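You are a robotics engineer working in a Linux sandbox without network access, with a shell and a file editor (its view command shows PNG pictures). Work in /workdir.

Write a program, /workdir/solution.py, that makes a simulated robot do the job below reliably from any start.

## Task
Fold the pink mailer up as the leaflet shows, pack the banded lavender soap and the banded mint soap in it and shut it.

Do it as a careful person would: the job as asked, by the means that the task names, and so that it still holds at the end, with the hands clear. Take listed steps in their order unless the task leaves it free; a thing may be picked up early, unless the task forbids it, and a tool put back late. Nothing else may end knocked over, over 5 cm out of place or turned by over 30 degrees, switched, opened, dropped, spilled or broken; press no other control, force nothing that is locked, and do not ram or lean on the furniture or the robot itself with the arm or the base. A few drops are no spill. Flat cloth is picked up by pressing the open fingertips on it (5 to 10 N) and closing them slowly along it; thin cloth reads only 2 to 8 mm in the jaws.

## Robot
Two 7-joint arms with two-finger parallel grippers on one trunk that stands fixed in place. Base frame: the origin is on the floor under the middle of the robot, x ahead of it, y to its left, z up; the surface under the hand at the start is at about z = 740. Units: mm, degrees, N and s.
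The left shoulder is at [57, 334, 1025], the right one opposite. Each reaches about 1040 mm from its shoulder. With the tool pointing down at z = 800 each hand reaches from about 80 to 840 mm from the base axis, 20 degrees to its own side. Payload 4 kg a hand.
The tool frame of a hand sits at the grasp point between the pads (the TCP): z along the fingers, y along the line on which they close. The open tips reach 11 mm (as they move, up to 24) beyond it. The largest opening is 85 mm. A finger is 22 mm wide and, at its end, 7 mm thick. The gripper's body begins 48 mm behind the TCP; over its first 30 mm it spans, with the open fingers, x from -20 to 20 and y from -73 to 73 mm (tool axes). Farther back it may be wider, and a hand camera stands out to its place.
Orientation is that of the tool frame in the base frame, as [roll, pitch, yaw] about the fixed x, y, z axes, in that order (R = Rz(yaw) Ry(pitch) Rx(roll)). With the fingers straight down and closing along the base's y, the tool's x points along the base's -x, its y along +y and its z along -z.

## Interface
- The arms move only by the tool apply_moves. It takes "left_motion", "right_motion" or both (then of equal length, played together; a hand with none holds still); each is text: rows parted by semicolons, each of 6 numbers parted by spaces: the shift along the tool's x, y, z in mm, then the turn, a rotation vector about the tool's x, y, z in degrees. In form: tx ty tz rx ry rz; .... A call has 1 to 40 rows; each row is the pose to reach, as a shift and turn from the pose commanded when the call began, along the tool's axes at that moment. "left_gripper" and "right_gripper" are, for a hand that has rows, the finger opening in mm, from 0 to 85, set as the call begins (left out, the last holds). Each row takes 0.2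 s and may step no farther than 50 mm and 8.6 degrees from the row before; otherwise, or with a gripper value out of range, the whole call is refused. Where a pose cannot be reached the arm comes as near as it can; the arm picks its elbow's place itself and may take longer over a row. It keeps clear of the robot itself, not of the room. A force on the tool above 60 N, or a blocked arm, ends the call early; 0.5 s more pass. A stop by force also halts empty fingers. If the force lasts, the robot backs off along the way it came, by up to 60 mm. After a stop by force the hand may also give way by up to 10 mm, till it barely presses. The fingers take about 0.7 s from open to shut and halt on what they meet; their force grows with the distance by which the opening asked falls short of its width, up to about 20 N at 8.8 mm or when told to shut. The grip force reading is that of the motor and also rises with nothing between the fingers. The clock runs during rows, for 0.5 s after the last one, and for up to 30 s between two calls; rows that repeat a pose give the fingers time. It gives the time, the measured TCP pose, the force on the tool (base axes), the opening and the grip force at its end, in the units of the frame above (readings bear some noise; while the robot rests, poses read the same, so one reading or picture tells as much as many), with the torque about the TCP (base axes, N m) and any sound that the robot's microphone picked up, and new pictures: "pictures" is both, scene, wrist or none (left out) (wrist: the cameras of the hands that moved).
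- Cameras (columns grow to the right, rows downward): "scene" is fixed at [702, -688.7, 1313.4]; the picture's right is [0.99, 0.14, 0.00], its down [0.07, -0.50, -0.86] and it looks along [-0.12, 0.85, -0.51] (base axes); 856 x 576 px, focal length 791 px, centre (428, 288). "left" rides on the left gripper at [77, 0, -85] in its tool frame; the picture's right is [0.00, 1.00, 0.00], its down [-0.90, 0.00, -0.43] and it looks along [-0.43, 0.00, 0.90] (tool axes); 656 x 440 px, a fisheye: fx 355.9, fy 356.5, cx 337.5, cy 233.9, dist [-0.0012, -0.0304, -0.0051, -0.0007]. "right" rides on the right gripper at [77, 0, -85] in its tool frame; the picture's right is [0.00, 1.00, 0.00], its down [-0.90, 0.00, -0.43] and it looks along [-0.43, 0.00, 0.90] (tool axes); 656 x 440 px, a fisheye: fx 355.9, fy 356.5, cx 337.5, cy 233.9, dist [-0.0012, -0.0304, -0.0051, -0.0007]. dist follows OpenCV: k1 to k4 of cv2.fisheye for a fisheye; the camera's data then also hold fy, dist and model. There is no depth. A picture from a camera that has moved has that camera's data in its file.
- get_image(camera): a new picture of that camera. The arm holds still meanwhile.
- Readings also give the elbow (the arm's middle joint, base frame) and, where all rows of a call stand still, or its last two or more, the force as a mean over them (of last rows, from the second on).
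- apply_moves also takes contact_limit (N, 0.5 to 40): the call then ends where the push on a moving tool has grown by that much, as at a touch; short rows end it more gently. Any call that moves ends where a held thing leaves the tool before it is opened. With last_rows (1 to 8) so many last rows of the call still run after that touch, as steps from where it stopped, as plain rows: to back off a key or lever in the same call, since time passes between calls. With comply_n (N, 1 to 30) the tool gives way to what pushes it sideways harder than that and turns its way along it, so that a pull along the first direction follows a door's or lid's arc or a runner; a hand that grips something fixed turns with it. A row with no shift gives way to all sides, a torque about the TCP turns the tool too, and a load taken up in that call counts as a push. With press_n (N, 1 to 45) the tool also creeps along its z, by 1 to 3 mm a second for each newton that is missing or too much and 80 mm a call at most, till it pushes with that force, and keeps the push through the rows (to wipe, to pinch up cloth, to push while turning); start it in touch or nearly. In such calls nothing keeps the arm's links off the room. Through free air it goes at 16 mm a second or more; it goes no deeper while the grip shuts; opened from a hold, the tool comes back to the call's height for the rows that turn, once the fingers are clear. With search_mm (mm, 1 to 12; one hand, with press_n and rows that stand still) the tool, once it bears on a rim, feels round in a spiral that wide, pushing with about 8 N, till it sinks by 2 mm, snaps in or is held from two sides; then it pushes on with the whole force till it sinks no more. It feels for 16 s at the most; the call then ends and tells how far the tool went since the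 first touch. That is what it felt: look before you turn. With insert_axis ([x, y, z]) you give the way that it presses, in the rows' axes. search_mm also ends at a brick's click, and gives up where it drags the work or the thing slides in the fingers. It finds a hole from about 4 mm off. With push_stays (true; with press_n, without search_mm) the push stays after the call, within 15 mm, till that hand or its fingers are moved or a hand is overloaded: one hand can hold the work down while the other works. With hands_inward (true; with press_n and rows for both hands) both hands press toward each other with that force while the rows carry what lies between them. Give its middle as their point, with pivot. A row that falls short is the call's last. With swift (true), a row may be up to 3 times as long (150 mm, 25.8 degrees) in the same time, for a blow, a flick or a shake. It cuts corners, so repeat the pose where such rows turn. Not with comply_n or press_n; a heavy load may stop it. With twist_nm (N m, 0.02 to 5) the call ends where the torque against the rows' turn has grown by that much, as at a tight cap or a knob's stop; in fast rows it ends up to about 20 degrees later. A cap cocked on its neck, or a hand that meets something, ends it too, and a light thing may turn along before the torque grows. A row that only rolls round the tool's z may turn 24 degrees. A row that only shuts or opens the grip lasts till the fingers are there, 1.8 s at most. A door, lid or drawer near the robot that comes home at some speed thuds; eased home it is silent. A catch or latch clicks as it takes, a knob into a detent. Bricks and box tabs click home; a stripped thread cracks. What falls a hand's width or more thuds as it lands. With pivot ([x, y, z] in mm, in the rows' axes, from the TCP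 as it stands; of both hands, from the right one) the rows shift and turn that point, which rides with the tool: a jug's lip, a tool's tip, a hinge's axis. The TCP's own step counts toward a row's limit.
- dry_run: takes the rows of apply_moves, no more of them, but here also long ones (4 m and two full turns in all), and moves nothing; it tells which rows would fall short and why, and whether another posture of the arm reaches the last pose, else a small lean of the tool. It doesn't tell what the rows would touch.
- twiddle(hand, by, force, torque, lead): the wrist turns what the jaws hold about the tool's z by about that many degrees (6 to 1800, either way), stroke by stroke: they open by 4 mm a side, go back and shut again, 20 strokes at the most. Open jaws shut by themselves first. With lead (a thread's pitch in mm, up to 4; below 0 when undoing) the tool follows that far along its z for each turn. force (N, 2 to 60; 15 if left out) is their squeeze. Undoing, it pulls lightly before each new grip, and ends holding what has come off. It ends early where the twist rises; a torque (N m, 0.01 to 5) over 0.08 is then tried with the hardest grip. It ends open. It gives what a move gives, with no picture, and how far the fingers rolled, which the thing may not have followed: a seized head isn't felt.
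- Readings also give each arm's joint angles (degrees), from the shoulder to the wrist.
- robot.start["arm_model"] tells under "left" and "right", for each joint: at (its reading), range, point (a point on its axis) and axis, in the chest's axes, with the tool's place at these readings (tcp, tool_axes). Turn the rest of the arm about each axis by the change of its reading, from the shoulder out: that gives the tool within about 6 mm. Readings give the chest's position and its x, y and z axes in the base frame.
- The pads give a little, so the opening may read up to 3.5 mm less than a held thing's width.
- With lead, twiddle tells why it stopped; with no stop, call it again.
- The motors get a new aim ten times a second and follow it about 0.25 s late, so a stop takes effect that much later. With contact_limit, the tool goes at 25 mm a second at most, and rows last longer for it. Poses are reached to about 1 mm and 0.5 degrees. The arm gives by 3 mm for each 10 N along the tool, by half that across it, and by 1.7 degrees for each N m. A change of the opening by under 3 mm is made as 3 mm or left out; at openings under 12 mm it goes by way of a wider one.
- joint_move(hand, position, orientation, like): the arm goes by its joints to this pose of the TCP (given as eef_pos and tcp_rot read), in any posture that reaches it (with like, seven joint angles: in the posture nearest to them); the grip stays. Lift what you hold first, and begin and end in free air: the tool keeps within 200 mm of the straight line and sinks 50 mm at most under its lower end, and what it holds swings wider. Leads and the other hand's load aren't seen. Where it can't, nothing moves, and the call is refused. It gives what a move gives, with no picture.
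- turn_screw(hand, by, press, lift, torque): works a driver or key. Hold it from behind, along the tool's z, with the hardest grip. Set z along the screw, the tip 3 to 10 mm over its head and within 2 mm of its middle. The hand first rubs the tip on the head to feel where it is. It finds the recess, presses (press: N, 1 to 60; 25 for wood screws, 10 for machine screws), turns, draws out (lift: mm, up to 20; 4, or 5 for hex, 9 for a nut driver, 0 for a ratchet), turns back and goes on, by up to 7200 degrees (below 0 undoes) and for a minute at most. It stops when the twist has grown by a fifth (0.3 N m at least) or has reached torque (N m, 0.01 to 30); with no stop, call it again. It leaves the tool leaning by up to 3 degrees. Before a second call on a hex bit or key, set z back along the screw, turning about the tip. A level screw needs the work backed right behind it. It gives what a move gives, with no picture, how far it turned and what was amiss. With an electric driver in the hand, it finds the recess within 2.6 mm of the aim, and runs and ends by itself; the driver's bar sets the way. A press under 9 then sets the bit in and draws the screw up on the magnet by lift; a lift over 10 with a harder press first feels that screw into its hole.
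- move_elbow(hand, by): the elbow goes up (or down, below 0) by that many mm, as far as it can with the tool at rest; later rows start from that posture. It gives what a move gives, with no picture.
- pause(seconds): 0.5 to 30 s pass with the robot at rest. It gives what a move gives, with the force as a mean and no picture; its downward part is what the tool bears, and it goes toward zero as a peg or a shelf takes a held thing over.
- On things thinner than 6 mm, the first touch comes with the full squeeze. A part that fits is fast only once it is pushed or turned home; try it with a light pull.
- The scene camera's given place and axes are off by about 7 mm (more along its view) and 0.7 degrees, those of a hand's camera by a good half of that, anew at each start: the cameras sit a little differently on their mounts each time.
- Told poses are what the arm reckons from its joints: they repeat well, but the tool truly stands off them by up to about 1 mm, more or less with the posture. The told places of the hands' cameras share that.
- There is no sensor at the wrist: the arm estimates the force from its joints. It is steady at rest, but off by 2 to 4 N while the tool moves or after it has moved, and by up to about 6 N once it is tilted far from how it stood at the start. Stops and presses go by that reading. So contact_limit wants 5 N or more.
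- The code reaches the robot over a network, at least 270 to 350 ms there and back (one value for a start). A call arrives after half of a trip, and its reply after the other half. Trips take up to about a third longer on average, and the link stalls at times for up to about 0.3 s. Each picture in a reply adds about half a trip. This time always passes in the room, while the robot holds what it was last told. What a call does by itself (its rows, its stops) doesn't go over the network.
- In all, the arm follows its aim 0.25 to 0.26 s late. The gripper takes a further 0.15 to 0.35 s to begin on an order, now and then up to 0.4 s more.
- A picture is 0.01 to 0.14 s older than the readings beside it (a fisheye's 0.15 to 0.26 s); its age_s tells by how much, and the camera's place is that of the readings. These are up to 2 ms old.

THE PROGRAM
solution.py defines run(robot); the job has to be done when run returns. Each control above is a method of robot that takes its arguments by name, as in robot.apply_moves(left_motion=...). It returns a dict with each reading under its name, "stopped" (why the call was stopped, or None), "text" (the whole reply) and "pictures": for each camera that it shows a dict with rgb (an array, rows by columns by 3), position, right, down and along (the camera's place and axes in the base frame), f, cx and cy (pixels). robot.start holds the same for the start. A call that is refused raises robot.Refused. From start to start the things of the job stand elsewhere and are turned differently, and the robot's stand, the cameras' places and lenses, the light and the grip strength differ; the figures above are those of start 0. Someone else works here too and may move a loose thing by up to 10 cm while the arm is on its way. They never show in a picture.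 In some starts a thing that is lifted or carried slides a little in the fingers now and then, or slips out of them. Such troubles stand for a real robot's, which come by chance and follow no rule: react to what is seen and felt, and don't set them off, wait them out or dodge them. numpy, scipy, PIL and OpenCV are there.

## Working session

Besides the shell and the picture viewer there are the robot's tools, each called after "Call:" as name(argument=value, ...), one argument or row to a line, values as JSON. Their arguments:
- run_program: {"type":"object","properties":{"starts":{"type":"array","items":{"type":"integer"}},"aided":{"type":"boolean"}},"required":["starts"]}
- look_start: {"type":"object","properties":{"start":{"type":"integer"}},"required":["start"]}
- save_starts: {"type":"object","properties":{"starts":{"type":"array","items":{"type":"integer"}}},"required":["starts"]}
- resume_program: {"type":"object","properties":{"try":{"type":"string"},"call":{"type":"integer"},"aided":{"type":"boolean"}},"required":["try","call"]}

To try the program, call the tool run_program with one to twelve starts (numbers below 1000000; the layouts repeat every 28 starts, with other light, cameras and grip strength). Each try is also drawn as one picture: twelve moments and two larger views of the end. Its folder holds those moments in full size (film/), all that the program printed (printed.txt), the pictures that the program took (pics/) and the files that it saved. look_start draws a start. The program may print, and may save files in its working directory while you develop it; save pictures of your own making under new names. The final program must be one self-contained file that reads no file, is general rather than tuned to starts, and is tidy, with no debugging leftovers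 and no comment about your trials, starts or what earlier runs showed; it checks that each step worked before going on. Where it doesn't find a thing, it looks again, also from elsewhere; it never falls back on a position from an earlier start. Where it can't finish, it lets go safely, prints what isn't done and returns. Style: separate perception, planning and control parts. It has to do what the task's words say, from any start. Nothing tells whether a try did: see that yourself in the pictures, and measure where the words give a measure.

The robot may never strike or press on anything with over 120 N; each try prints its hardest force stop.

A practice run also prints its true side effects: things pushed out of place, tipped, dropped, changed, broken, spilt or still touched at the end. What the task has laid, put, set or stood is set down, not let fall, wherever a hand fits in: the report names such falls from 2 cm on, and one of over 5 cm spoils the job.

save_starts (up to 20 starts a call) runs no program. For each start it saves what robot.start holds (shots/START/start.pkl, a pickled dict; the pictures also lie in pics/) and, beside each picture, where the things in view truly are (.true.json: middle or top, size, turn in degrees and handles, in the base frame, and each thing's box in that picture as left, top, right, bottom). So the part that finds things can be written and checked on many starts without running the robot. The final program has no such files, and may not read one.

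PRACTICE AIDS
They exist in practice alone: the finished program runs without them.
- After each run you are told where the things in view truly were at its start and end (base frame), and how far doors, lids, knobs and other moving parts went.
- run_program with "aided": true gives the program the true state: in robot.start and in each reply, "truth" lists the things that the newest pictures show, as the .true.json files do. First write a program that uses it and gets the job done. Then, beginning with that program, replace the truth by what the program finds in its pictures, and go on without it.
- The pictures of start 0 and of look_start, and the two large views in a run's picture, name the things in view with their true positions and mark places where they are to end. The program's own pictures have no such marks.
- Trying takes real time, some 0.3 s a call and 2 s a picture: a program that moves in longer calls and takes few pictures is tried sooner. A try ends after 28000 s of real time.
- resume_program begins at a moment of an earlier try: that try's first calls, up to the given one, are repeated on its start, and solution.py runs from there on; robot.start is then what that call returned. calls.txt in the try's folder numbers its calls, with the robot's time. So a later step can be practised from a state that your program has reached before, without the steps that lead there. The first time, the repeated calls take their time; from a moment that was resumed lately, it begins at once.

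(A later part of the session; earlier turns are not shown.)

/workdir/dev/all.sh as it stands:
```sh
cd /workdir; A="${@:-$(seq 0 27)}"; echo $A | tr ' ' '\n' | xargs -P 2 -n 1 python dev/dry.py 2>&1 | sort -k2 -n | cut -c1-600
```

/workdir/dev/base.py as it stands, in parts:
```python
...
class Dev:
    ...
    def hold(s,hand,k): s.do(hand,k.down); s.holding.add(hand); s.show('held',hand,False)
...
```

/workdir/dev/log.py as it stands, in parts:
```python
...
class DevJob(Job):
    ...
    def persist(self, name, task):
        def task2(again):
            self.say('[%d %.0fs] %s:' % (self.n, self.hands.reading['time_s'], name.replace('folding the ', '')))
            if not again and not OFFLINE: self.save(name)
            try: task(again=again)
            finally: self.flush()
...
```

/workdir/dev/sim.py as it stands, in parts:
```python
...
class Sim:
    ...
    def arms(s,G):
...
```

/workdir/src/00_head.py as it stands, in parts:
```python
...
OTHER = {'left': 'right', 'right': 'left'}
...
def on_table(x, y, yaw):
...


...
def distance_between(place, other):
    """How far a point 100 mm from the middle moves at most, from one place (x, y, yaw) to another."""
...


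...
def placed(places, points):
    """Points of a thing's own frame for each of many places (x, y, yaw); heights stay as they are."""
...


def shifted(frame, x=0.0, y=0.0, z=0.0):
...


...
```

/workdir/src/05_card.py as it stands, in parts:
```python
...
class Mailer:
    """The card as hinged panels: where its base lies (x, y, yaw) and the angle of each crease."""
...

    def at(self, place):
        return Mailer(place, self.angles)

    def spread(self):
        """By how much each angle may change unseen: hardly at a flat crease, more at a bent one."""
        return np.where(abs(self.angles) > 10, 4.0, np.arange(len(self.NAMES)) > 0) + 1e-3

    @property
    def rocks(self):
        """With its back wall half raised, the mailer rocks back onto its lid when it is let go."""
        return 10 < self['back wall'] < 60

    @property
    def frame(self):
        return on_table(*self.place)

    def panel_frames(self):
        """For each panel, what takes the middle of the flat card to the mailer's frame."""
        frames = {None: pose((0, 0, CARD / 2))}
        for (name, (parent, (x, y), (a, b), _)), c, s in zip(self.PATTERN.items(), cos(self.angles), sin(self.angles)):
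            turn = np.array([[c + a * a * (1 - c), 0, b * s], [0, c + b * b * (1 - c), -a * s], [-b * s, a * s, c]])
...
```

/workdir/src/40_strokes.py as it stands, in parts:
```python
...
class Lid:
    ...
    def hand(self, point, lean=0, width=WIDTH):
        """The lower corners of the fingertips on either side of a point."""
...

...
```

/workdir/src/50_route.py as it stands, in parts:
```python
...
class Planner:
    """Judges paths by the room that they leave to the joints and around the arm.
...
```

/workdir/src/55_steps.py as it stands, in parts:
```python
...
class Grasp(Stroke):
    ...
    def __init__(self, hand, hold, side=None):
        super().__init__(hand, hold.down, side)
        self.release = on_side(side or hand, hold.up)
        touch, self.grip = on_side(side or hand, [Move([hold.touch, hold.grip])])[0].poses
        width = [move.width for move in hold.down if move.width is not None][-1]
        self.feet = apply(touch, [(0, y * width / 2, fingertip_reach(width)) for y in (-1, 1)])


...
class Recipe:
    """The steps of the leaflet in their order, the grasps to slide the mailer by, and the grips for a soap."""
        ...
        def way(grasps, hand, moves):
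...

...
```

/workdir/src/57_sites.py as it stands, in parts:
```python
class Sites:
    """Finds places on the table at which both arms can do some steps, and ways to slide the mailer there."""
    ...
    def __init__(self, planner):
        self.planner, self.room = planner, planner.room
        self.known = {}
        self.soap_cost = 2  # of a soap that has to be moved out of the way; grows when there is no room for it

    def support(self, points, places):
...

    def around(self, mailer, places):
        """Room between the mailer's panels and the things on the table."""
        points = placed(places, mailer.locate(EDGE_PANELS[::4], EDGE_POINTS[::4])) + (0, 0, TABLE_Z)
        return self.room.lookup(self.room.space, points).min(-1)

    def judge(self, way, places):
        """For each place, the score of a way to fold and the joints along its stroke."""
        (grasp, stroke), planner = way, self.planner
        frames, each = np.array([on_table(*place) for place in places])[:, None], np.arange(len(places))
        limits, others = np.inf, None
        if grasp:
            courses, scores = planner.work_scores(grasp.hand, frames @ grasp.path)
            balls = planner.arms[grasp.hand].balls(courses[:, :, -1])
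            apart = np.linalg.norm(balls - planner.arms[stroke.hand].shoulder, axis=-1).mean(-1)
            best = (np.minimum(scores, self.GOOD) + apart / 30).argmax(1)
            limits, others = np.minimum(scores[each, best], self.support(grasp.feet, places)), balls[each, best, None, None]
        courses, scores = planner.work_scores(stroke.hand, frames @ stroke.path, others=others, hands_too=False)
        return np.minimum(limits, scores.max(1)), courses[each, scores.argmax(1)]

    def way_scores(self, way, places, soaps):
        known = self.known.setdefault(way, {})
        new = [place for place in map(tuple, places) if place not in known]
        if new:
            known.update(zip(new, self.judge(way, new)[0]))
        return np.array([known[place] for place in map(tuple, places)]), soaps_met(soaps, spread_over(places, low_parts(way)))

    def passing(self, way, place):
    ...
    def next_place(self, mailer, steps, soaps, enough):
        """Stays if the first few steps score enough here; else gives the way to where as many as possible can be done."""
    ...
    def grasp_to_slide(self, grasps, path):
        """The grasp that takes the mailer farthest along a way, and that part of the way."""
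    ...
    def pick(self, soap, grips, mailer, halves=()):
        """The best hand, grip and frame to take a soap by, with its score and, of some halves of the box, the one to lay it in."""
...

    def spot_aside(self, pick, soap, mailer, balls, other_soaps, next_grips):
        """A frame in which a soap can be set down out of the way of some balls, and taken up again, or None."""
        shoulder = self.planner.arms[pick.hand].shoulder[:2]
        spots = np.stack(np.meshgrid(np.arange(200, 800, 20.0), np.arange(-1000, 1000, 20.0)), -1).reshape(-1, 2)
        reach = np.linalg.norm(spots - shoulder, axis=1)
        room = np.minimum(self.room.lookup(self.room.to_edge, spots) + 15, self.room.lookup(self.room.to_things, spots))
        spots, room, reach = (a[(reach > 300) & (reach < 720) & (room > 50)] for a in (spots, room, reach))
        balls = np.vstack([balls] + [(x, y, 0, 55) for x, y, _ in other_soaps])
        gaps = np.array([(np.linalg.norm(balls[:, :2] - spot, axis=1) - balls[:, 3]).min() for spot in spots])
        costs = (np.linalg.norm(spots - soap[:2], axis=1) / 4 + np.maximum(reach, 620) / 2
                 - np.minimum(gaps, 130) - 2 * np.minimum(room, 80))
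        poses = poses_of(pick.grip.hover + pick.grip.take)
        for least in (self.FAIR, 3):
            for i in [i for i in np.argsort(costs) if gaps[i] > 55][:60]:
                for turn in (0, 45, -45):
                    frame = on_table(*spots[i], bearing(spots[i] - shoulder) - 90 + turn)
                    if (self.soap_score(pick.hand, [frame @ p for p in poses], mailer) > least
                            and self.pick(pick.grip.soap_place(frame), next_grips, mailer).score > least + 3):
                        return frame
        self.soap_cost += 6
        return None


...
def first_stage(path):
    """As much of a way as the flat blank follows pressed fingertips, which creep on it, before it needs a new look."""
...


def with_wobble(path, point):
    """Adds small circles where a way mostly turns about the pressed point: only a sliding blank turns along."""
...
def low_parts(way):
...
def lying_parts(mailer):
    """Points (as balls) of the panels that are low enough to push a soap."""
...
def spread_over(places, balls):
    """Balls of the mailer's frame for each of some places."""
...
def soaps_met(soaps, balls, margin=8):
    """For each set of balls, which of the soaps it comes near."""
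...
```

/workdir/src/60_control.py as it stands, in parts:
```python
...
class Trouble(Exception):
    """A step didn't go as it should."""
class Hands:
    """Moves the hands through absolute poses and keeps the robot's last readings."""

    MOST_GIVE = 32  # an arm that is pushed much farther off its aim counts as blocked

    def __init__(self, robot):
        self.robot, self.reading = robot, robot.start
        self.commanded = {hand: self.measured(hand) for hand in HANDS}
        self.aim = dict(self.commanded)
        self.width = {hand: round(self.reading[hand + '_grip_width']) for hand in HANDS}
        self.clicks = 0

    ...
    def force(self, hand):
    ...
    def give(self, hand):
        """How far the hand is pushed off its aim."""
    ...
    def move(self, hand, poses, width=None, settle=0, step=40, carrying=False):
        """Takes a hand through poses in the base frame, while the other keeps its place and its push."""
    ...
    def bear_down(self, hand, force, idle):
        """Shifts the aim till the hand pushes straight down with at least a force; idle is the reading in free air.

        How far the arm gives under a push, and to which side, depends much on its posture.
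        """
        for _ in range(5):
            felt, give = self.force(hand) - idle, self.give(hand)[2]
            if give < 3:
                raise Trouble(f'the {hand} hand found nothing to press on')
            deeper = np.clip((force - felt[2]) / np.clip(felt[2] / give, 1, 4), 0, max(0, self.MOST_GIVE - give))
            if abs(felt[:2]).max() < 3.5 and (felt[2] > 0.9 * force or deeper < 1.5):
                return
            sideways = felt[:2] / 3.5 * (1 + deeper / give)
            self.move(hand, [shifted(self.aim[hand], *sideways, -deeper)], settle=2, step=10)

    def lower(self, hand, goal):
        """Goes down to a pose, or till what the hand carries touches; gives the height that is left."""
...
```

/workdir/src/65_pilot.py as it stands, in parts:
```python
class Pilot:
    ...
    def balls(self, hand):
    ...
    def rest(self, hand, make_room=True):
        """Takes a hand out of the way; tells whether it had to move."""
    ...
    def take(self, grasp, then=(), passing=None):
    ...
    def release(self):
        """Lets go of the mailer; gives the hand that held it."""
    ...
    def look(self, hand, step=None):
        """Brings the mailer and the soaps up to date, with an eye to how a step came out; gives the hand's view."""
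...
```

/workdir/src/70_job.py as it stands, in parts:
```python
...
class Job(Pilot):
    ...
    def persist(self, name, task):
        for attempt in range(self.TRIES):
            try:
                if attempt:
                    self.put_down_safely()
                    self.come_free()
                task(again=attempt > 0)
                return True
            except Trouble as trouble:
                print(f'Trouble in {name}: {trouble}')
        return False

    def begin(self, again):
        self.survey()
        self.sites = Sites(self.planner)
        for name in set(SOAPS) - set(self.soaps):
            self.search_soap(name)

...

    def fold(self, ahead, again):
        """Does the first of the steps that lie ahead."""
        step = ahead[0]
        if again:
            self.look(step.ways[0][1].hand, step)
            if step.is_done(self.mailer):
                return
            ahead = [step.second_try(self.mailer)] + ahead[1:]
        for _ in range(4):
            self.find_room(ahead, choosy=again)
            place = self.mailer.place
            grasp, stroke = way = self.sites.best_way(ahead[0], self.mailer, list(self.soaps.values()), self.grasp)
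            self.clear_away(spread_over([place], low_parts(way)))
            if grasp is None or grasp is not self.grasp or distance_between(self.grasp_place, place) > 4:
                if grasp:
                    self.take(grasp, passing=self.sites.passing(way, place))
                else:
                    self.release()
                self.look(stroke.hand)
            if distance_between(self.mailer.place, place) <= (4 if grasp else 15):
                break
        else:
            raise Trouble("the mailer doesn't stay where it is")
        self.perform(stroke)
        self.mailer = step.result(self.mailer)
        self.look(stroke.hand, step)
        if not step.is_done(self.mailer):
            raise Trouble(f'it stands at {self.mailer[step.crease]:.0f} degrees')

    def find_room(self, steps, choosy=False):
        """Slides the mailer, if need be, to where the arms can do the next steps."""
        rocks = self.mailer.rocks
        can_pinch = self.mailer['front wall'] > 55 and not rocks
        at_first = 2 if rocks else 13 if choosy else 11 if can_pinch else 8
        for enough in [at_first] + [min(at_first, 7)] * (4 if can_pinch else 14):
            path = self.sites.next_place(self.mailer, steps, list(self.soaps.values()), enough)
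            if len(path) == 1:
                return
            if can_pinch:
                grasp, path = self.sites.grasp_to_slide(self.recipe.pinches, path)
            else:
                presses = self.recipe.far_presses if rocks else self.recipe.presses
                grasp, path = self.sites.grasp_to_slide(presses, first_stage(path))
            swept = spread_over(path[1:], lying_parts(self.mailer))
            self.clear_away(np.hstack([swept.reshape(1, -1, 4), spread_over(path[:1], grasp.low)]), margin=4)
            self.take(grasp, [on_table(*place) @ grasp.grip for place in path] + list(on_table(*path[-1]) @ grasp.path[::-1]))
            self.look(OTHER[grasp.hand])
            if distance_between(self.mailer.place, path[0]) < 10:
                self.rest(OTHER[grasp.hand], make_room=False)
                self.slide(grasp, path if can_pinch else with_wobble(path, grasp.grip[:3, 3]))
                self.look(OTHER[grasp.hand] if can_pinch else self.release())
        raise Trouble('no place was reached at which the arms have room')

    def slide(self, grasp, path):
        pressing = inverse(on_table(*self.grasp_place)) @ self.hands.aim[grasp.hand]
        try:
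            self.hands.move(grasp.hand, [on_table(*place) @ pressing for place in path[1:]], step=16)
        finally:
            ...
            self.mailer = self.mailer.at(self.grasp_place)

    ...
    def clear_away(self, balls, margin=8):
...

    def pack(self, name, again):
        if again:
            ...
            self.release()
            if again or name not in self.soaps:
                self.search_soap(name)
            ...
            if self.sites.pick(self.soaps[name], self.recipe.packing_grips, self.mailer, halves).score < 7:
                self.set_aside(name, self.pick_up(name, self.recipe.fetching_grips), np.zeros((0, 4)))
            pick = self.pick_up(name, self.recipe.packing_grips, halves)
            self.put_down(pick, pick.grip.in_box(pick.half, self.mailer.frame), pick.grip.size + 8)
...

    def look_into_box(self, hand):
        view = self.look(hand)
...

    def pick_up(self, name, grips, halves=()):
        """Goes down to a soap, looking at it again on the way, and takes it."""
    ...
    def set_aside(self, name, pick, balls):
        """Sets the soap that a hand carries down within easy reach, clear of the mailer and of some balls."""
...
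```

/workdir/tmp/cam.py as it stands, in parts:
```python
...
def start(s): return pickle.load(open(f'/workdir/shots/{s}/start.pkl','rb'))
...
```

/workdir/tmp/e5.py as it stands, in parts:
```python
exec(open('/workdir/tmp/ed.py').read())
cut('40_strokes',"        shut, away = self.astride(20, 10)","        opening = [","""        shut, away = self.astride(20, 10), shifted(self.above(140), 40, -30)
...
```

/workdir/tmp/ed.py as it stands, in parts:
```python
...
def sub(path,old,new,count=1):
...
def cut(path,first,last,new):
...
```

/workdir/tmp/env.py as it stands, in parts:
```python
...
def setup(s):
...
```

```bash
cd /workdir && sed -n 2p runs/082_start355/printed.txt; grep -ho 'H\[[^]]*\]>\[[^]]*\]/[0-9]*x[0-9]*' runs/07[5-9]*/printed.txt runs/08*/printed.txt | awk -F/ '{split($2,a,"x"); if (a[1]>=20) print}' | sort -t/ -k2 -n | tail -60; cat dev/dry.py
```

```text
[18 46s] front wall: pick l r t0 s50 sc14 w50 G32r H[-2  2 12]>[-2  2 12]/7x0 L38l  slidePr [ 456. -587.  -44.]>[ 413. -404.  -77.] STOP[41] stopped in row 2 (right hand): the held thing left the tool; the comma L45r  G45l STOP[51] stopped in row 3 (left hand): the arm was blocked (hand on something o H[-2  4 11]>[-2  1  1]/0x3
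H[-4  6 24]>[-3  2 34]/21x3
H[-5 -5 18]>[-2 -1 31]/21x2
H[-6 -1 16]>[-3 -1 30]/21x5
H[-6 -5 16]>[-2 -1 30]/21x2
H[-2  2 10]>[-2  1 27]/23x2
H[-3  3  9]>[-2  1 23]/24x3
H[-3  6 15]>[ 0  2 32]/32x3
"""Whole job, kinematics only. usage: dry.py [-v] start..."""
import os,re; os.environ['OMP_NUM_THREADS']=os.environ['OPENBLAS_NUM_THREADS']='1'
exec(open('/workdir/tmp/env.py').read())
exec(compile(open('/workdir/dev/log.py').read(),'log.py','exec'))
OFFLINE=True
class Stub:
    class Refused(Exception): pass
    def __init__(s,S):
        s.A={h:Arm(S,h) for h in HANDS}; s.q={h:np.array(S[h+'_joint angles']) for h in HANDS}; s.cmd={h:s.A[h].forward(s.q[h][None])[0][0] for h in HANDS}
        s.t=0; s.w={h:85 for h in HANDS}; s.start={**S,**s.reply()}; s.job=None; s.seen={}
    def reply(s,text=''):
        o={'time_s':s.t,'stopped':None,'text':text}
        for h in HANDS: o.update({h+'_eef_pos':s.cmd[h][:3,3],h+'_tcp_rot':roll_pitch_yaw(s.cmd[h][:3,:3]),h+'_joint angles':s.q[h].copy(),h+'_grip_width':s.w[h],h+'_force':[0,0,0]})
        return o
    def check(s,h,C):
        A=s.A[h]; B=A.balls(C); O=s.A[OTHER[h]].balls(s.q[OTHER[h]]); J=s.job
        lim=np.minimum(C-A.low,A.high-C).min(0); j=lim.argmin()
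        for k,v,th in (('j%d'%(j+1),lim[j],6),('mg',A.margin(C).min(),3),('arms',arm_clearance(B,O,not J.holds(OTHER[h])).min(),5),('room',J.planner.room.clearance(B,RADII).min(),0),('trunk',trunk_clearance(B).min(),5)):
            if v<th: J.say('!%d%s:%s=%.0f'%(J.n,h[0],k,v)); J.bad.append(v)
    def apply_moves(s,contact_limit=None,**kw):
        text=''
        for h in HANDS:
            if kw.get(h+'_motion'):
                v=np.array([r.split() for r in kw[h+'_motion'].split(';')],float); rows=np.array([s.cmd[h]@pose(r[:3],from_rotvec(r[3:])) for r in v])
                (C,),(sh,)=s.A[h].follow(s.q[h][None],rows[None]); s.q[h]=C[-1]; s.cmd[h]=rows[-1]; s.check(h,C)
                if sh>3: s.job.say('!short%.0f'%sh); s.job.bad.append(-sh)
        s.t+=len(rows)*.2+.85; return s.reply(text)
    def joint_move(s,hand,position,orientation,like):
        like=np.array(like); s.t+=abs(like-s.q[hand]).max()/20+1.3; s.check(hand,np.linspace(s.q[hand],like,20)); s.q[hand]=like; s.cmd[hand]=pose(position,rot('xyz',orientation)); return s.reply()
    def pause(s,seconds): s.t+=seconds+.3; return s.reply()
play0=Hands.play
Hands.play=lambda s,h,moves,F,carrying=False: play0(s,h,[replace(m,holds=None,push=0) for m in moves],F,carrying)
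def dry(st,seed=0):
    S,T,R,m,soaps=setup(st); t=T['pink mailer']; robot=Stub(start(st)); rng=np.random.default_rng(seed+st); g=globals()
    class J(DevJob):
        bad=[]; kick=np.zeros(3); slides=0
        def survey(s): s.mailer=Mailer((*t['centre'][:2],t['yaw'])); s.planner.room=R; s.soaps=dict(zip(SOAPS,soaps)); s.laid={}
        def view(s,c): robot.t+=.5; s.n+=1
        def perform(s,stroke,*a,**k):
            super().perform(stroke,*a,**k)
            if not isinstance(stroke,Grasp) and s.mailer['right back ear']<10: s.kick=rng.normal(0,1,3)*(2,2,3)
        def slide(s,grasp,path):
            s.slides+=1; p0=s.mailer.place; super().slide(grasp,path)
            if grasp in s.recipe.presses:
                g=grasp.grip[None,:3,3]; a,b=placed([p0,path[-1]],g)[:,0,:2]; yaw=p0[2]+0.5*(path[-1][2]-p0[2])
                s.kick=np.r_[placed([[*(a+0.68*(b-a)),yaw]],-g)[0,0,:2],yaw]-s.mailer.place; s.kick[2]=wrap(s.kick[2])
        def put_down(s,pick,laid,o):
            super().put_down(pick,laid,o)
            if np.linalg.norm(laid[:2,3]-s.mailer.place[:2])<70: s.laid[pick.name]=np.array([40*SIDE[pick.half],0])
        def say(s,text):
            if '-v' in sys.argv or text[0] in '!' or text.startswith(('rt','slide','pick')): super().say(text)
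        def flush(s):
            if '-v' in sys.argv: super().flush()
    job=robot.job=J(robot)
    def fm(views,expected,*a,**k):
        m=expected.at(expected.place+job.kick); job.kick=np.zeros(3); return m
    g['find_mailer']=fm; g['locate_soap']=lambda v,name,room,near=None: near if near is not None else dict(zip(SOAPS,soaps))[name]
    g['soap_in_box']=lambda v,name,m: job.laid.get(name)
    t0=time.time()
    import io,contextlib; out=io.StringIO()
    with contextlib.redirect_stdout(sys.stdout if '-v' in sys.argv else out):
        try: job.run()
        except Exception: print(traceback.format_exc()[-900:])
    text=out.getvalue().replace('The mailer is folded, packed and shut.\n','ok').replace('\n',' / ')
    print('== %d %s sim %.0f cpu %.0f jm %s: %s %s'%(st,m.place.round(),robot.t,time.time()-t0,job.spent.get('joint_move'),re.sub(r' sc14| w85| s50|(?<=pick)( )','',' '.join(job.line)).replace('pickl l t8 ','').replace('pickm r t8 ','').replace('slide','').replace('. ',' ').replace('.]',']').replace('[ ','[').replace('  ',' '),text),flush=True)
if __name__=='__main__':
    for st in [a for a in sys.argv[1:] if a[0]!='-']: dry(int(st))
```

```bash
cd /workdir && cat tmp/ed.py && nproc && python - <<'E'
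exec(open('tmp/ed.py').read())
sub('src/60_control.py', "MOST_GIVE = 32  #", "MOST_GIVE = 27  #")
sub('src/60_control.py', """            felt, give = self.force(hand) - idle, self.give(hand)[2]
            if give < 3:
                raise Trouble(f'the {hand} hand found nothing to press on')
            deeper = np.clip((force - felt[2]) / np.clip(felt[2] / give, 1, 4), 0, max(0, self.MOST_GIVE - give))
            if abs(felt[:2]).max() < 3.5 and (felt[2] > 0.9 * force or deeper < 1.5):
                return
            sideways = felt[:2] / 3.5 * (1 + deeper / give)
            self.move(hand, [shifted(self.aim[hand], *sideways, -deeper)], settle=2, step=10)
""", """            felt, give = self.force(hand) - idle, self.give(hand)
            if give[2] < 3:
                raise Trouble(f'the {hand} hand found nothing to press on')
            deeper = np.clip((force - felt[2]) / np.clip(felt[2] / give[2], 1, 4), 0, max(0, self.MOST_GIVE - give[2]))
            if abs(felt[:2]).max() < 3.5 and (felt[2] > 0.9 * force or deeper < 1.5):
                return
            offset = np.r_[felt[:2] / 3.5 * (1 + deeper / give[2]), -deeper] - give
            offset *= min(1, (self.MOST_GIVE + 2) / np.linalg.norm(offset))
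            self.move(hand, [shifted(self.aim[hand], *(give + offset))], settle=2, step=10)
""")
sub('src/55_steps.py', """        width = [move.width for move in hold.down if move.width is not None][-1]
""", """        self.push = max(move.push for move in hold.down)
        width = [move.width for move in hold.down if move.width is not None][-1]
""")
sub('src/57_sites.py', """            limits, others = np.minimum(scores[each, best], self.support(grasp.feet, places)), balls[each, best, None, None]
""", """            limits = np.minimum.reduce([scores[each, best], self.support(grasp.feet, places), self.firmness(grasp, places)])
            others = balls[each, best, None, None]
""")
sub('src/57_sites.py', """    def around(self, mailer, places):
""", """    def firmness(self, grasp, places):
        \"\"\"A score that falls as an arm that has to press hard is stretched out, and so gives way.\"\"\"
        reach = np.linalg.norm((placed(places, grasp.feet).mean(1) - self.planner.arms[grasp.hand].shoulder)[:, :2], axis=1)
        return (900 + 15 * (30 - grasp.push) - reach) / 10

    def around(self, mailer, places):
""")
sub('src/57_sites.py', """        self.known = {}
""", """        self.known = {}
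        self.shunned = None  # a place at which the present step keeps failing
""")
sub('src/57_sites.py', """        return np.array([known[place] for place in map(tuple, places)]), soaps_met(soaps, spread_over(places, low_parts(way)))
""", """        scores = np.array([known[place] for place in map(tuple, places)])
        if self.shunned is not None:
            scores = np.minimum(scores, np.maximum(5, np.linalg.norm((places - self.shunned)[:, :2], axis=1) / 6 - 5))
        return scores, soaps_met(soaps, spread_over(places, low_parts(way)))
""")
s=open('src/70_job.py').read()
s=s.replace("task(again=attempt > 0)","task(tried)").replace("for attempt in range(self.TRIES):","for tried in range(self.TRIES):").replace("if attempt:","if tried:")
s=s.replace("(self, again)","(self, tried)").replace("ahead, again)","ahead, tried)").replace("name, again)","name, tried)").replace("if again:","if tried:").replace("if again or","if tried or").replace("choosy=again","choosy=tried > 0")
open('src/70_job.py','w').write(s)
sub('src/70_job.py', """        for _ in range(4):
            self.find_room(ahead""", """        self.sites.shunned = self.mailer.place if tried > 2 else None
        for _ in range(4):
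            self.find_room(ahead""")
sub('src/70_job.py', """        rocks = self.mailer.rocks
""", """        if self.mailer['lid'] > 25:
            return
        rocks = self.mailer.rocks
""")
sub('dev/log.py', "try: task(again=again)", "try: task(again)")
E
grep -n "again\|tried" src/70_job.py; time bash dev/all.sh 19 11
```

```text
def _p(path): return '/workdir/'+path if '/' in path else '/workdir/src/%s.py'%path
def sub(path,old,new,count=1):
    path=_p(path); s=open(path).read(); assert old in s,(path,old); open(path,'w').write(s.replace(old,new,count))
def cut(path,first,last,new):
    path=_p(path); s=open(path).read(); a=s.index(first); b=s.index(last,a) if last else len(s); open(path,'w').write(s[:a]+new+s[b:])
2
36:        for tried in range(self.TRIES):
38:                if tried:
41:                task(tried)
47:    def begin(self, tried):
53:    def stand_back(self, tried):
61:    def fold(self, ahead, tried):
64:        if tried:
69:        self.sites.shunned = self.mailer.place if tried > 2 else None
71:            self.find_room(ahead, choosy=tried > 0)
133:    def pack(self, name, tried):
134:        if tried:
139:            if tried or name not in self.soaps:
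159:        """Goes down to a soap, looking at it again on the way, and takes it."""
== 11 [507. -96. -48.] sim 1100 cpu 30 jm [32, 255]: r [509 -90 -46]>[520 -120 -100] l [519 -117 -99]>[520 -120 -70] rtl-4(j8 sw25 x2) l [520 -120 -70]>[540 -150 -80] pickm r t20 s78 pickm r t8 ok
== 19 [ 456. -588.  -44.] sim 1147 cpu 44 jm [28, 211]: pickl r t0 Pr [455 -587 -44]>[431 -416 -72] Pr [428 -473 -58]>[400 -330 -90] Pr [396 -375 -74]>[400 -330 -90] l [391 -341 -85]>[360 -330 -80] !137r:j6=5 !138r:j6=5 r [363 -334 -71]>[520 -300 -90] pickl r t8 pickm r t29 ok
real	0m48.397s
user	1m15.949s
sys	0m2.235s
```

```bash
cd /workdir && time bash dev/all.sh $(seq 0 27 | grep -v -x -e 19 -e 11) > tmp/all_083.txt; cut -c1-420 tmp/all_083.txt
```

```text
== 0 [562.  -2. -56.] sim 968 cpu 21 jm [35, 245]: l [562 -3 -53]>[520 -30 -100] l [515 -30 -106]>[520 -30 -90] pickm l t35 pickm l t8 ok
== 1 [ 580. -163.  -43.] sim 1024 cpu 38 jm [29, 207]: r [578 -158 -41]>[460 -60 -90] l [460 -59 -87]>[520 -120 -80] rtl1(r11) rtl-2(r10 sw20) pickm r t50 sc13 pickm r t8 ok
== 2 [403. -71. -89.] sim 1107 cpu 36 jm [39, 276]: r [398 -67 -86]>[380 -0 -70] pickl l t0 r [378  4 -70]>[480  0 -90] l [479 -2 -89]>[520 -0 -90] pickm r t8 ok
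== 3 [563.  -6. -39.] sim 1105 cpu 53 jm [28, 192]: pickl l t0 rtl-2(r9 sw20) l [573 -11 -38]>[480  90 -100] l [483  90 -104]>[480 90 -90] l [479 89 -93]>[580 -90 -70] !178l:mg=2 !180l:mg=3 l [580 -90 -70]>[520 -0 -80] rtl1(sw20) pickm l t29 l [520 -0 -80]>[540 -30 -80] ok
== 4 [551. -48. -70.] sim 1071 cpu 36 jm [35, 267]: l [554 -49 -65]>[440 -30 -60] l [440 -28 -65]>[520 -90 -80] pickm r t29 ok
== 5 [555. -54. -60.] sim 974 cpu 23 jm [33, 225]: l [551 -52 -60]>[500 -90 -90] !80r:j6=6 !81r:j6=6 l [500 -88 -91]>[540 -90 -80] pickm r t29 ok
== 6 [576. -27. -58.] sim 1045 cpu 24 jm [35, 259]: l [578 -18 -62]>[480  0 -90] l [481  4 -94]>[520 -0 -90] pickm r t35 s78 pickm r t8 ok
== 7 [594. -66. -63.] sim 1026 cpu 26 jm [32, 239]: pickl l t0 l [594 -62 -67]>[480  0 -90] l [479  2 -90]>[520 -0 -90] pickm r t29 ok
== 8 [434. -78. -86.] sim 986 cpu 20 jm [32, 233]: pickl l t0 l [427 -85 -87]>[520 30 -90] sc8 pickm r t8 ok
== 9 [ 356. -109.  -92.] sim 1131 cpu 30 jm [40, 285]: pickl l t0 Pl [356 -108 -92]>[380 73 -56] r [383 27 -80]>[340 90 -80] r [339 86 -77]>[500 180 -100] rtr3(r10 x2) pickm r t8 ok
== 10 [517.   7. -70.] sim 1088 cpu 46 jm [35, 297]: l [517  6 -72]>[460 30 -90] l [460 30 -94]>[500 -30 -80] rtl-0(j11 r10 sw26) l [500 -30 -80]>[520 -60 -80] rtl3(r10) pickm r t29 ok
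== 12 [ 617. -166.  -61.] sim 1020 cpu 24 jm [37, 266]: l [618 -160 -62]>[500 -150 -90] l [497 -152 -92]>[520 -150 -80] pickm r t50 s78 pickm r t8 ok
== 13 [579.  47. -24.] sim 756 cpu 24 jm [22, 144]: pickl l t0 l [583 44 -20]>[480  90 -100] l [485  91 -103]>[540 30 -90] pickl l t8 Trouble in packing the mint soap: the mint soap is out of reach / Trouble in packing the mint soap: the mint soap is out of reach / Trouble in packing the mint soap: the mint soap is out of reach / Trouble in packing the mint soap: the mint soap is out of reach / Trouble in packing the
== 14 [573.  11. -28.] sim 1072 cpu 33 jm [27, 194]: pickl l t0 l [568 12 -29]>[440 90 -60] r [438 96 -60]>[540 -0 -80] rtl3( x2) rtl1(r11 sw22) pickm l t50 pickm l t8 ok
== 15 [567.   9. -48.] sim 1122 cpu 55 jm [40, 282]: r [568  6 -43]>[500  0 -120] l [501  3 -123]>[520  0 -100] l [520  0 -99]>[640 -60 -60] rtl-0(r12 sw25 x2) l [640 -60 -60]>[520 30 -80] pickm l t35 s78 rtl2(r11 sw25) pickm l t8 sc12 l [520 30 -80]>[540 -30 -80] !420l:room=-1 ok
== 16 [ 621. -134.  -40.] sim 1139 cpu 43 jm [34, 252]: l [625 -128 -37]>[520 -90 -100] l [520 -90 -107]>[520 -90 -90] l [520 -88 -88]>[520 -120 -70] rtl2(j8 x2) l [520 -120 -70]>[540 -120 -80] pickm r t35 s78 pickm r t8 ok
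== 17 [593. -38. -40.] sim 1095 cpu 38 jm [34, 265]: pickl l t0 rtl2(r10 sw26) l [595 -37 -42]>[480 -0 -90] l [474 -3 -86]>[520 -30 -80] pickm r t29 ok
== 18 [564.  -1. -49.] sim 1075 cpu 51 jm [30, 235]: r [567  1 -44]>[460  0 -60] l [465 -1 -52]>[500 -30 -80] rtl0(j8 x2) l [501 -31 -77]>[560 -60 -80] pickm r t29 sc9 ok
== 20 [365. -92. -62.] sim 1107 cpu 31 jm [45, 297]: pickl l t0 rtl-2(r9 sw22) Pl [366 -92 -62]>[400 90 -50] rtl-5(sw17 x2) r [392 38 -53]>[340 90 -80] r [340 88 -83]>[500 150 -100] rtr3(r10 x2) l [499 148 -104]>[500 180 -100] pickm r t8 ok
== 21 [560. 365.   9.] sim 1307 cpu 68 jm [46, 369]: pickl l t0 Pl [558 363  9]>[452 332 -50] Pl [507 356 -21]>[415 332 -77] Pl [469 345 -54]>[400 330 -90] !80r:j4=2 !80r:mg=2 !82r:j4=2 !82r:mg=2 r [440 333 -75]>[400 330 -90] r [400 329 -89]>[500 330 -90] rtr3(j10 x2) l [497 327 -85]>[460 330 -90] pickm l t35 pickm l t8 ok
== 22 [385.  85. -85.] sim 1121 cpu 20 jm [47, 350]: rtr3(sw20) pickl l t0 r [387 89 -92]>[520 150 -100] pickl l t35 s78 rtl0(j9 x2) !163l:trunk=-3 !170l:arms=-2 !170l:trunk=-3 rtl-4(sw12 x2) pickm r t8 ok
== 23 [355. -14. -66.] sim 1211 cpu 43 jm [43, 296]: pickl l t0 Pl [356 -12 -66]>[365 169 -69] pickl l t0 rtl2(sw20 x2) Pl [361 110 -67]>[400 210 -70] Pl [387 178 -69]>[400 210 -70] r [395 203 -75]>[480 210 -100] rtr4(j7) l [479 213 -102]>[480 180 -100] rtl1(sw20) pickm r t8 ok
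== 24 [674.  13. 103.] sim 1313 cpu 53 jm [40, 275]: Pr [674 11 103]>[625 -64 48] Pl [625 -21 75]>[579 -86 25] Pl [600 -85 50]>[552 -104  -6] Pr [562 -121  22]>[518 -102 -37] Pr [514 -127  -8]>[499 -104 -46] Pr [491 -121 -27]>[489 -106 -46] Pr [484 -116 -36]>[486 -100 -54] Pl [479 -108 -45]>[484 -92 -62] Pl [491 -94 -57]>[500 -60 -90] l [510 -73 -74]>[500 -60 -90] l [499 -63 -84]>[540 -60 -80] pickm r t50 sc1 rtr2(j1
== 25 [518. -47. -66.] sim 912 cpu 7 jm [24, 200]: l [522 -47 -59]>[540 -0 -80] pickm r t29 ok
== 26 [ 404. -387.  -91.] sim 1036 cpu 36 jm [27, 187]: pickl r t0 Pr [405 -385 -91]>[400 -270 -60] l [411 -303 -73]>[360 -330 -80] r [364 -330 -77]>[560 -270 -90] pickl r t8 pickm r t29 rtr3(sw21) ok
== 27 [ 604. -128.  -16.] sim 1168 cpu 35 jm [39, 270]: pickl l t0 Pl [606 -128 -13]>[520 -104 -71] r [570 -104 -42]>[500 -90 -90] pickl l t0 l [493 -89 -94]>[540 -90 -90] pickm r t50 pickm r t8 ok
real	8m31.017s
user	15m26.292s
sys	0m34.047s
```

```bash
cd /workdir && cat tmp/env.py; cat > tmp/t13.py <<'E'
exec(open('/workdir/tmp/env.py').read())
np.set_printoptions(precision=1,suppress=True,linewidth=200)
for st in range(28):
    S,T,R,m,soaps=setup(st); P=Planner(start(st),R); K=Recipe() if st==0 else K; Z=Sites(P)
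    far=Mailer((0,2000,0))
    out=[]
    for s in soaps:
        p=Z.pick(s,K.fetching_grips,far); out.append('%s %s t%d s%d sc%.0f'%(s.round(),p.hand[0],p.grip.tilt,p.grip.size,p.score))
    print(st,*out)
E
python tmp/t13.py; grep -l . runs/*start349*/printed.txt runs/*start13/printed.txt runs/*start237/printed.txt 2>/dev/null | tail -3
```

```text
import os; os.environ['OMP_NUM_THREADS']=os.environ['OPENBLAS_NUM_THREADS']='1'
exec(open('/workdir/tmp/t2.py').read().split("if __name__")[0])
def setup(s):
    if glob.glob('/workdir/runs/*_start%d/survey.pkl'%s): S,T,C,V,m,tp,_=surveyed(s)
    else:
        S=start(s); T=truth(s); C={c:Camera(c) for c in S['pictures']}; V=[View(p,C[c]) for c,p in S['pictures'].items()]
        t=T['pink mailer']; m=Mailer([*t['centre'][:2],t['yaw']]); m,_,_=fit_mailer(V,m,list(C.values()))
    soaps=[np.array([*T['banded %s soap'%n]['centre'][:2],T['banded %s soap'%n]['yaw']-90]) for n in SOAPS]
    return S,T,Room(V,m),m,soaps
0 [449. 228. -47.] l t0 s50 sc14 [ 881.   -4. -111.] l t35 s50 sc14
1 [511. 240.  12.] l t0 s50 sc14 [954. -66.  90.] r t50 s50 sc14
2 [446. 253.  -3.] l t0 s50 sc14 [ 686. -225.  -18.] r t0 s50 sc14
3 [510. 286.  76.] l t0 s50 sc14 [ 800.  -71. -125.] l t35 s50 sc14
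4 [ 547.  275. -226.] l t0 s50 sc14 [ 770. -160.   52.] r t20 s50 sc14
5 [ 648.  257. -132.] l t0 s50 sc14 [ 870. -145.  -95.] r t35 s50 sc14
6 [ 620.  296. -124.] l t0 s50 sc14 [ 877. -110. -161.] r t35 s78 sc14
7 [511. 240. -45.] l t0 s50 sc14 [ 840. -193.  -33.] r t35 s50 sc14
8 [568. 215. -41.] l t0 s50 sc14 [ 749. -240. -138.] r t20 s50 sc14
9 [ 453.  244. -142.] l t0 s50 sc14 [ 593. -259.    5.] r t0 s50 sc14
10 [ 521.  294. -123.] l t0 s50 sc14 [ 846. -166. -268.] r t20 s50 sc14
11 [498. 163.  26.] l t0 s50 sc14 [ 840. -223.   -8.] r t20 s78 sc14
12 [ 595.  119. -240.] l t0 s50 sc14 [ 932. -185.  -12.] r t50 s78 sc14
13 [509. 318. -42.] l t0 s50 sc14 [ 906.    4. -267.] l t50 s50 sc14
14 [ 523.  285. -157.] l t0 s50 sc14 [ 857.  -30. -139.] l t50 s50 sc14
15 [512. 309.  82.] l t0 s50 sc14 [ 837.   33. -162.] l t35 s78 sc14
16 [507. 186.  10.] l t0 s50 sc14 [ 861. -213.    9.] r t35 s78 sc14
17 [ 538.  186. -259.] l t0 s50 sc14 [ 865. -112. -240.] r t35 s50 sc14
18 [509. 240.  43.] l t0 s50 sc14 [868. -20. -77.] r t35 s50 sc14
19 [ 605. -272.  -36.] r t0 s50 sc14 [ 695. -720.   15.] r t20 s50 sc14
20 [530. 225.   2.] l t0 s50 sc14 [ 608. -255. -252.] r t0 s50 sc14
21 [343. 551. -80.] l t0 s50 sc14 [ 870.  585. -223.] l t35 s50 sc14
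22 [ 627.  276. -164.] l t0 s50 sc14 [ 683. -276.  -71.] r t0 s50 sc14
23 [515. 246. -33.] l t0 s50 sc14 [ 585. -204.  -54.] r t0 s50 sc14
24 [565. 241. -52.] l t0 s50 sc14 [897.  29. -74.] l t50 s50 sc14
25 [664. 242.  71.] l t0 s50 sc14 [ 828. -148.  -93.] r t20 s50 sc14
26 [ 553. -229.  -44.] r t0 s50 sc14 [ 695. -726.   72.] r t20 s50 sc14
27 [ 530.  140. -232.] l t0 s50 sc14 [ 895. -185. -213.] r t50 s50 sc14
runs/037_start13/printed.txt
runs/045_start237/printed.txt
```

```bash
cd /workdir && python - <<'E'
exec(open('tmp/ed.py').read())
cut('src/70_job.py', "        rocks = self.mailer.rocks\n", "    def slide(self, grasp, path):", '''        can_pinch = self.mailer.can_be_pinched
        at_first = 2 if self.mailer.rocks else 13 if choosy else 11 if can_pinch else 8
        for enough in [at_first] + [min(at_first, 7)] * (4 if can_pinch else 14):
            path = self.sites.next_place(self.mailer, steps, list(self.soaps.values()), enough)
            if len(path) == 1:
                return
            self.move_mailer(path)
        raise Trouble('no place was reached at which the arms have room')

    def move_mailer(self, path):
        """Slides the mailer along a way, or along as much of it as one grasp allows."""
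        can_pinch = self.mailer.can_be_pinched
        if can_pinch:
            grasp, path = self.sites.grasp_to_slide(self.recipe.pinches, path)
        else:
            presses = self.recipe.far_presses if self.mailer.rocks else self.recipe.presses
            grasp, path = self.sites.grasp_to_slide(presses, first_stage(path))
        swept = spread_over(path[1:], lying_parts(self.mailer))
        self.clear_away(np.hstack([swept.reshape(1, -1, 4), spread_over(path[:1], grasp.low)]), margin=4)
        self.take(grasp, [on_table(*place) @ grasp.grip for place in path] + list(on_table(*path[-1]) @ grasp.path[::-1]))
        self.look(OTHER[grasp.hand])
        if distance_between(self.mailer.place, path[0]) < 10:
            self.rest(OTHER[grasp.hand], make_room=False)
            self.slide(grasp, path if can_pinch else with_wobble(path, grasp.grip[:3, 3]))
            self.look(OTHER[grasp.hand] if can_pinch else self.release())

''')
sub('src/05_card.py', '''    @property
    def frame(self):''', '''    @property
    def can_be_pinched(self):
        return self['front wall'] > 55 and not self.rocks

    @property
    def frame(self):''')
sub('src/70_job.py', '''                self.set_aside(name, self.pick_up(name, self.recipe.fetching_grips), np.zeros((0, 4)))
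            pick = self.pick_up(name, self.recipe.packing_grips, halves)''', '''                self.fetch(name)
            pick = self.pick_up(name, self.recipe.packing_grips, halves)''')
sub('src/70_job.py', '''    def look_into_box(self, hand):''', '''    def fetch(self, name):
        """Brings a far soap nearer; if the box is in the arm's way, it is slid aside first."""
        grips = self.recipe.fetching_grips
        path = self.sites.way_aside(self.mailer, self.soaps[name], grips, list(self.soaps.values()))
        if path is not None:
            self.move_mailer(path)
            self.release()
        self.set_aside(name, self.pick_up(name, grips), np.zeros((0, 4)))

    def look_into_box(self, hand):''')
sub('src/57_sites.py', '''    def spot_aside(self''', '''    def way_aside(self, mailer, soap, grips, soaps):
        """If the mailer keeps the arms from a soap: a short way to where it doesn't, else None."""
        least = self.pick(soap, grips, mailer).score + 4
        for shift in ((0, 70), (0, -70), (-60, 70), (-60, -70), (-60, 140), (-60, -140)) * int(least < self.GOOD - 4):
            goal = mailer.place + (*shift, 0)
            if self.pick(soap, grips, mailer.at(goal)).score > max(least, self.FAIR):
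                path, met = self.slide(mailer, goal, soaps)
                if path is not None and not met.any():
                    return path
        return None

    def spot_aside(self''')
E
time bash dev/all.sh 13 24
```

```text
== 13 [579.  47. -24.] sim 1093 cpu 27 jm [28, 206]: pickl l t0 l [583 44 -20]>[480  90 -100] l [485  91 -103]>[540 30 -90] l [540 31 -88]>[480 101 -88] pickm l t50 pickm l t8 l [480 101 -88]>[520 120 -100] ok
== 24 [674.  13. 103.] sim 1356 cpu 54 jm [41, 274]: Pr [674 11 103]>[625 -64 48] Pl [625 -21 75]>[579 -86 25] Pl [600 -85 50]>[552 -104  -6] Pr [562 -121  22]>[518 -102 -37] Pr [514 -127  -8]>[499 -104 -46] Pr [491 -121 -27]>[489 -106 -46] Pr [484 -116 -36]>[486 -100 -54] Pl [479 -108 -45]>[484 -92 -62] Pl [491 -94 -57]>[500 -60 -90] l [510 -73 -74]>[500 -60 -90] l [499 -63 -84]>[540 -60 -80] l [541 -61 -75]>[481  9 -75] pickm r t50 sc11 l [481  9 -75]>[520 -0 -90] ok
real	0m57.494s
user	1m24.394s
sys	0m2.541s
```

```bash
cd /workdir && ./mk && python -c "import ast;ast.parse(open('solution.py').read())" && cp -r src keep/src_083
```

```text
(no output)
```

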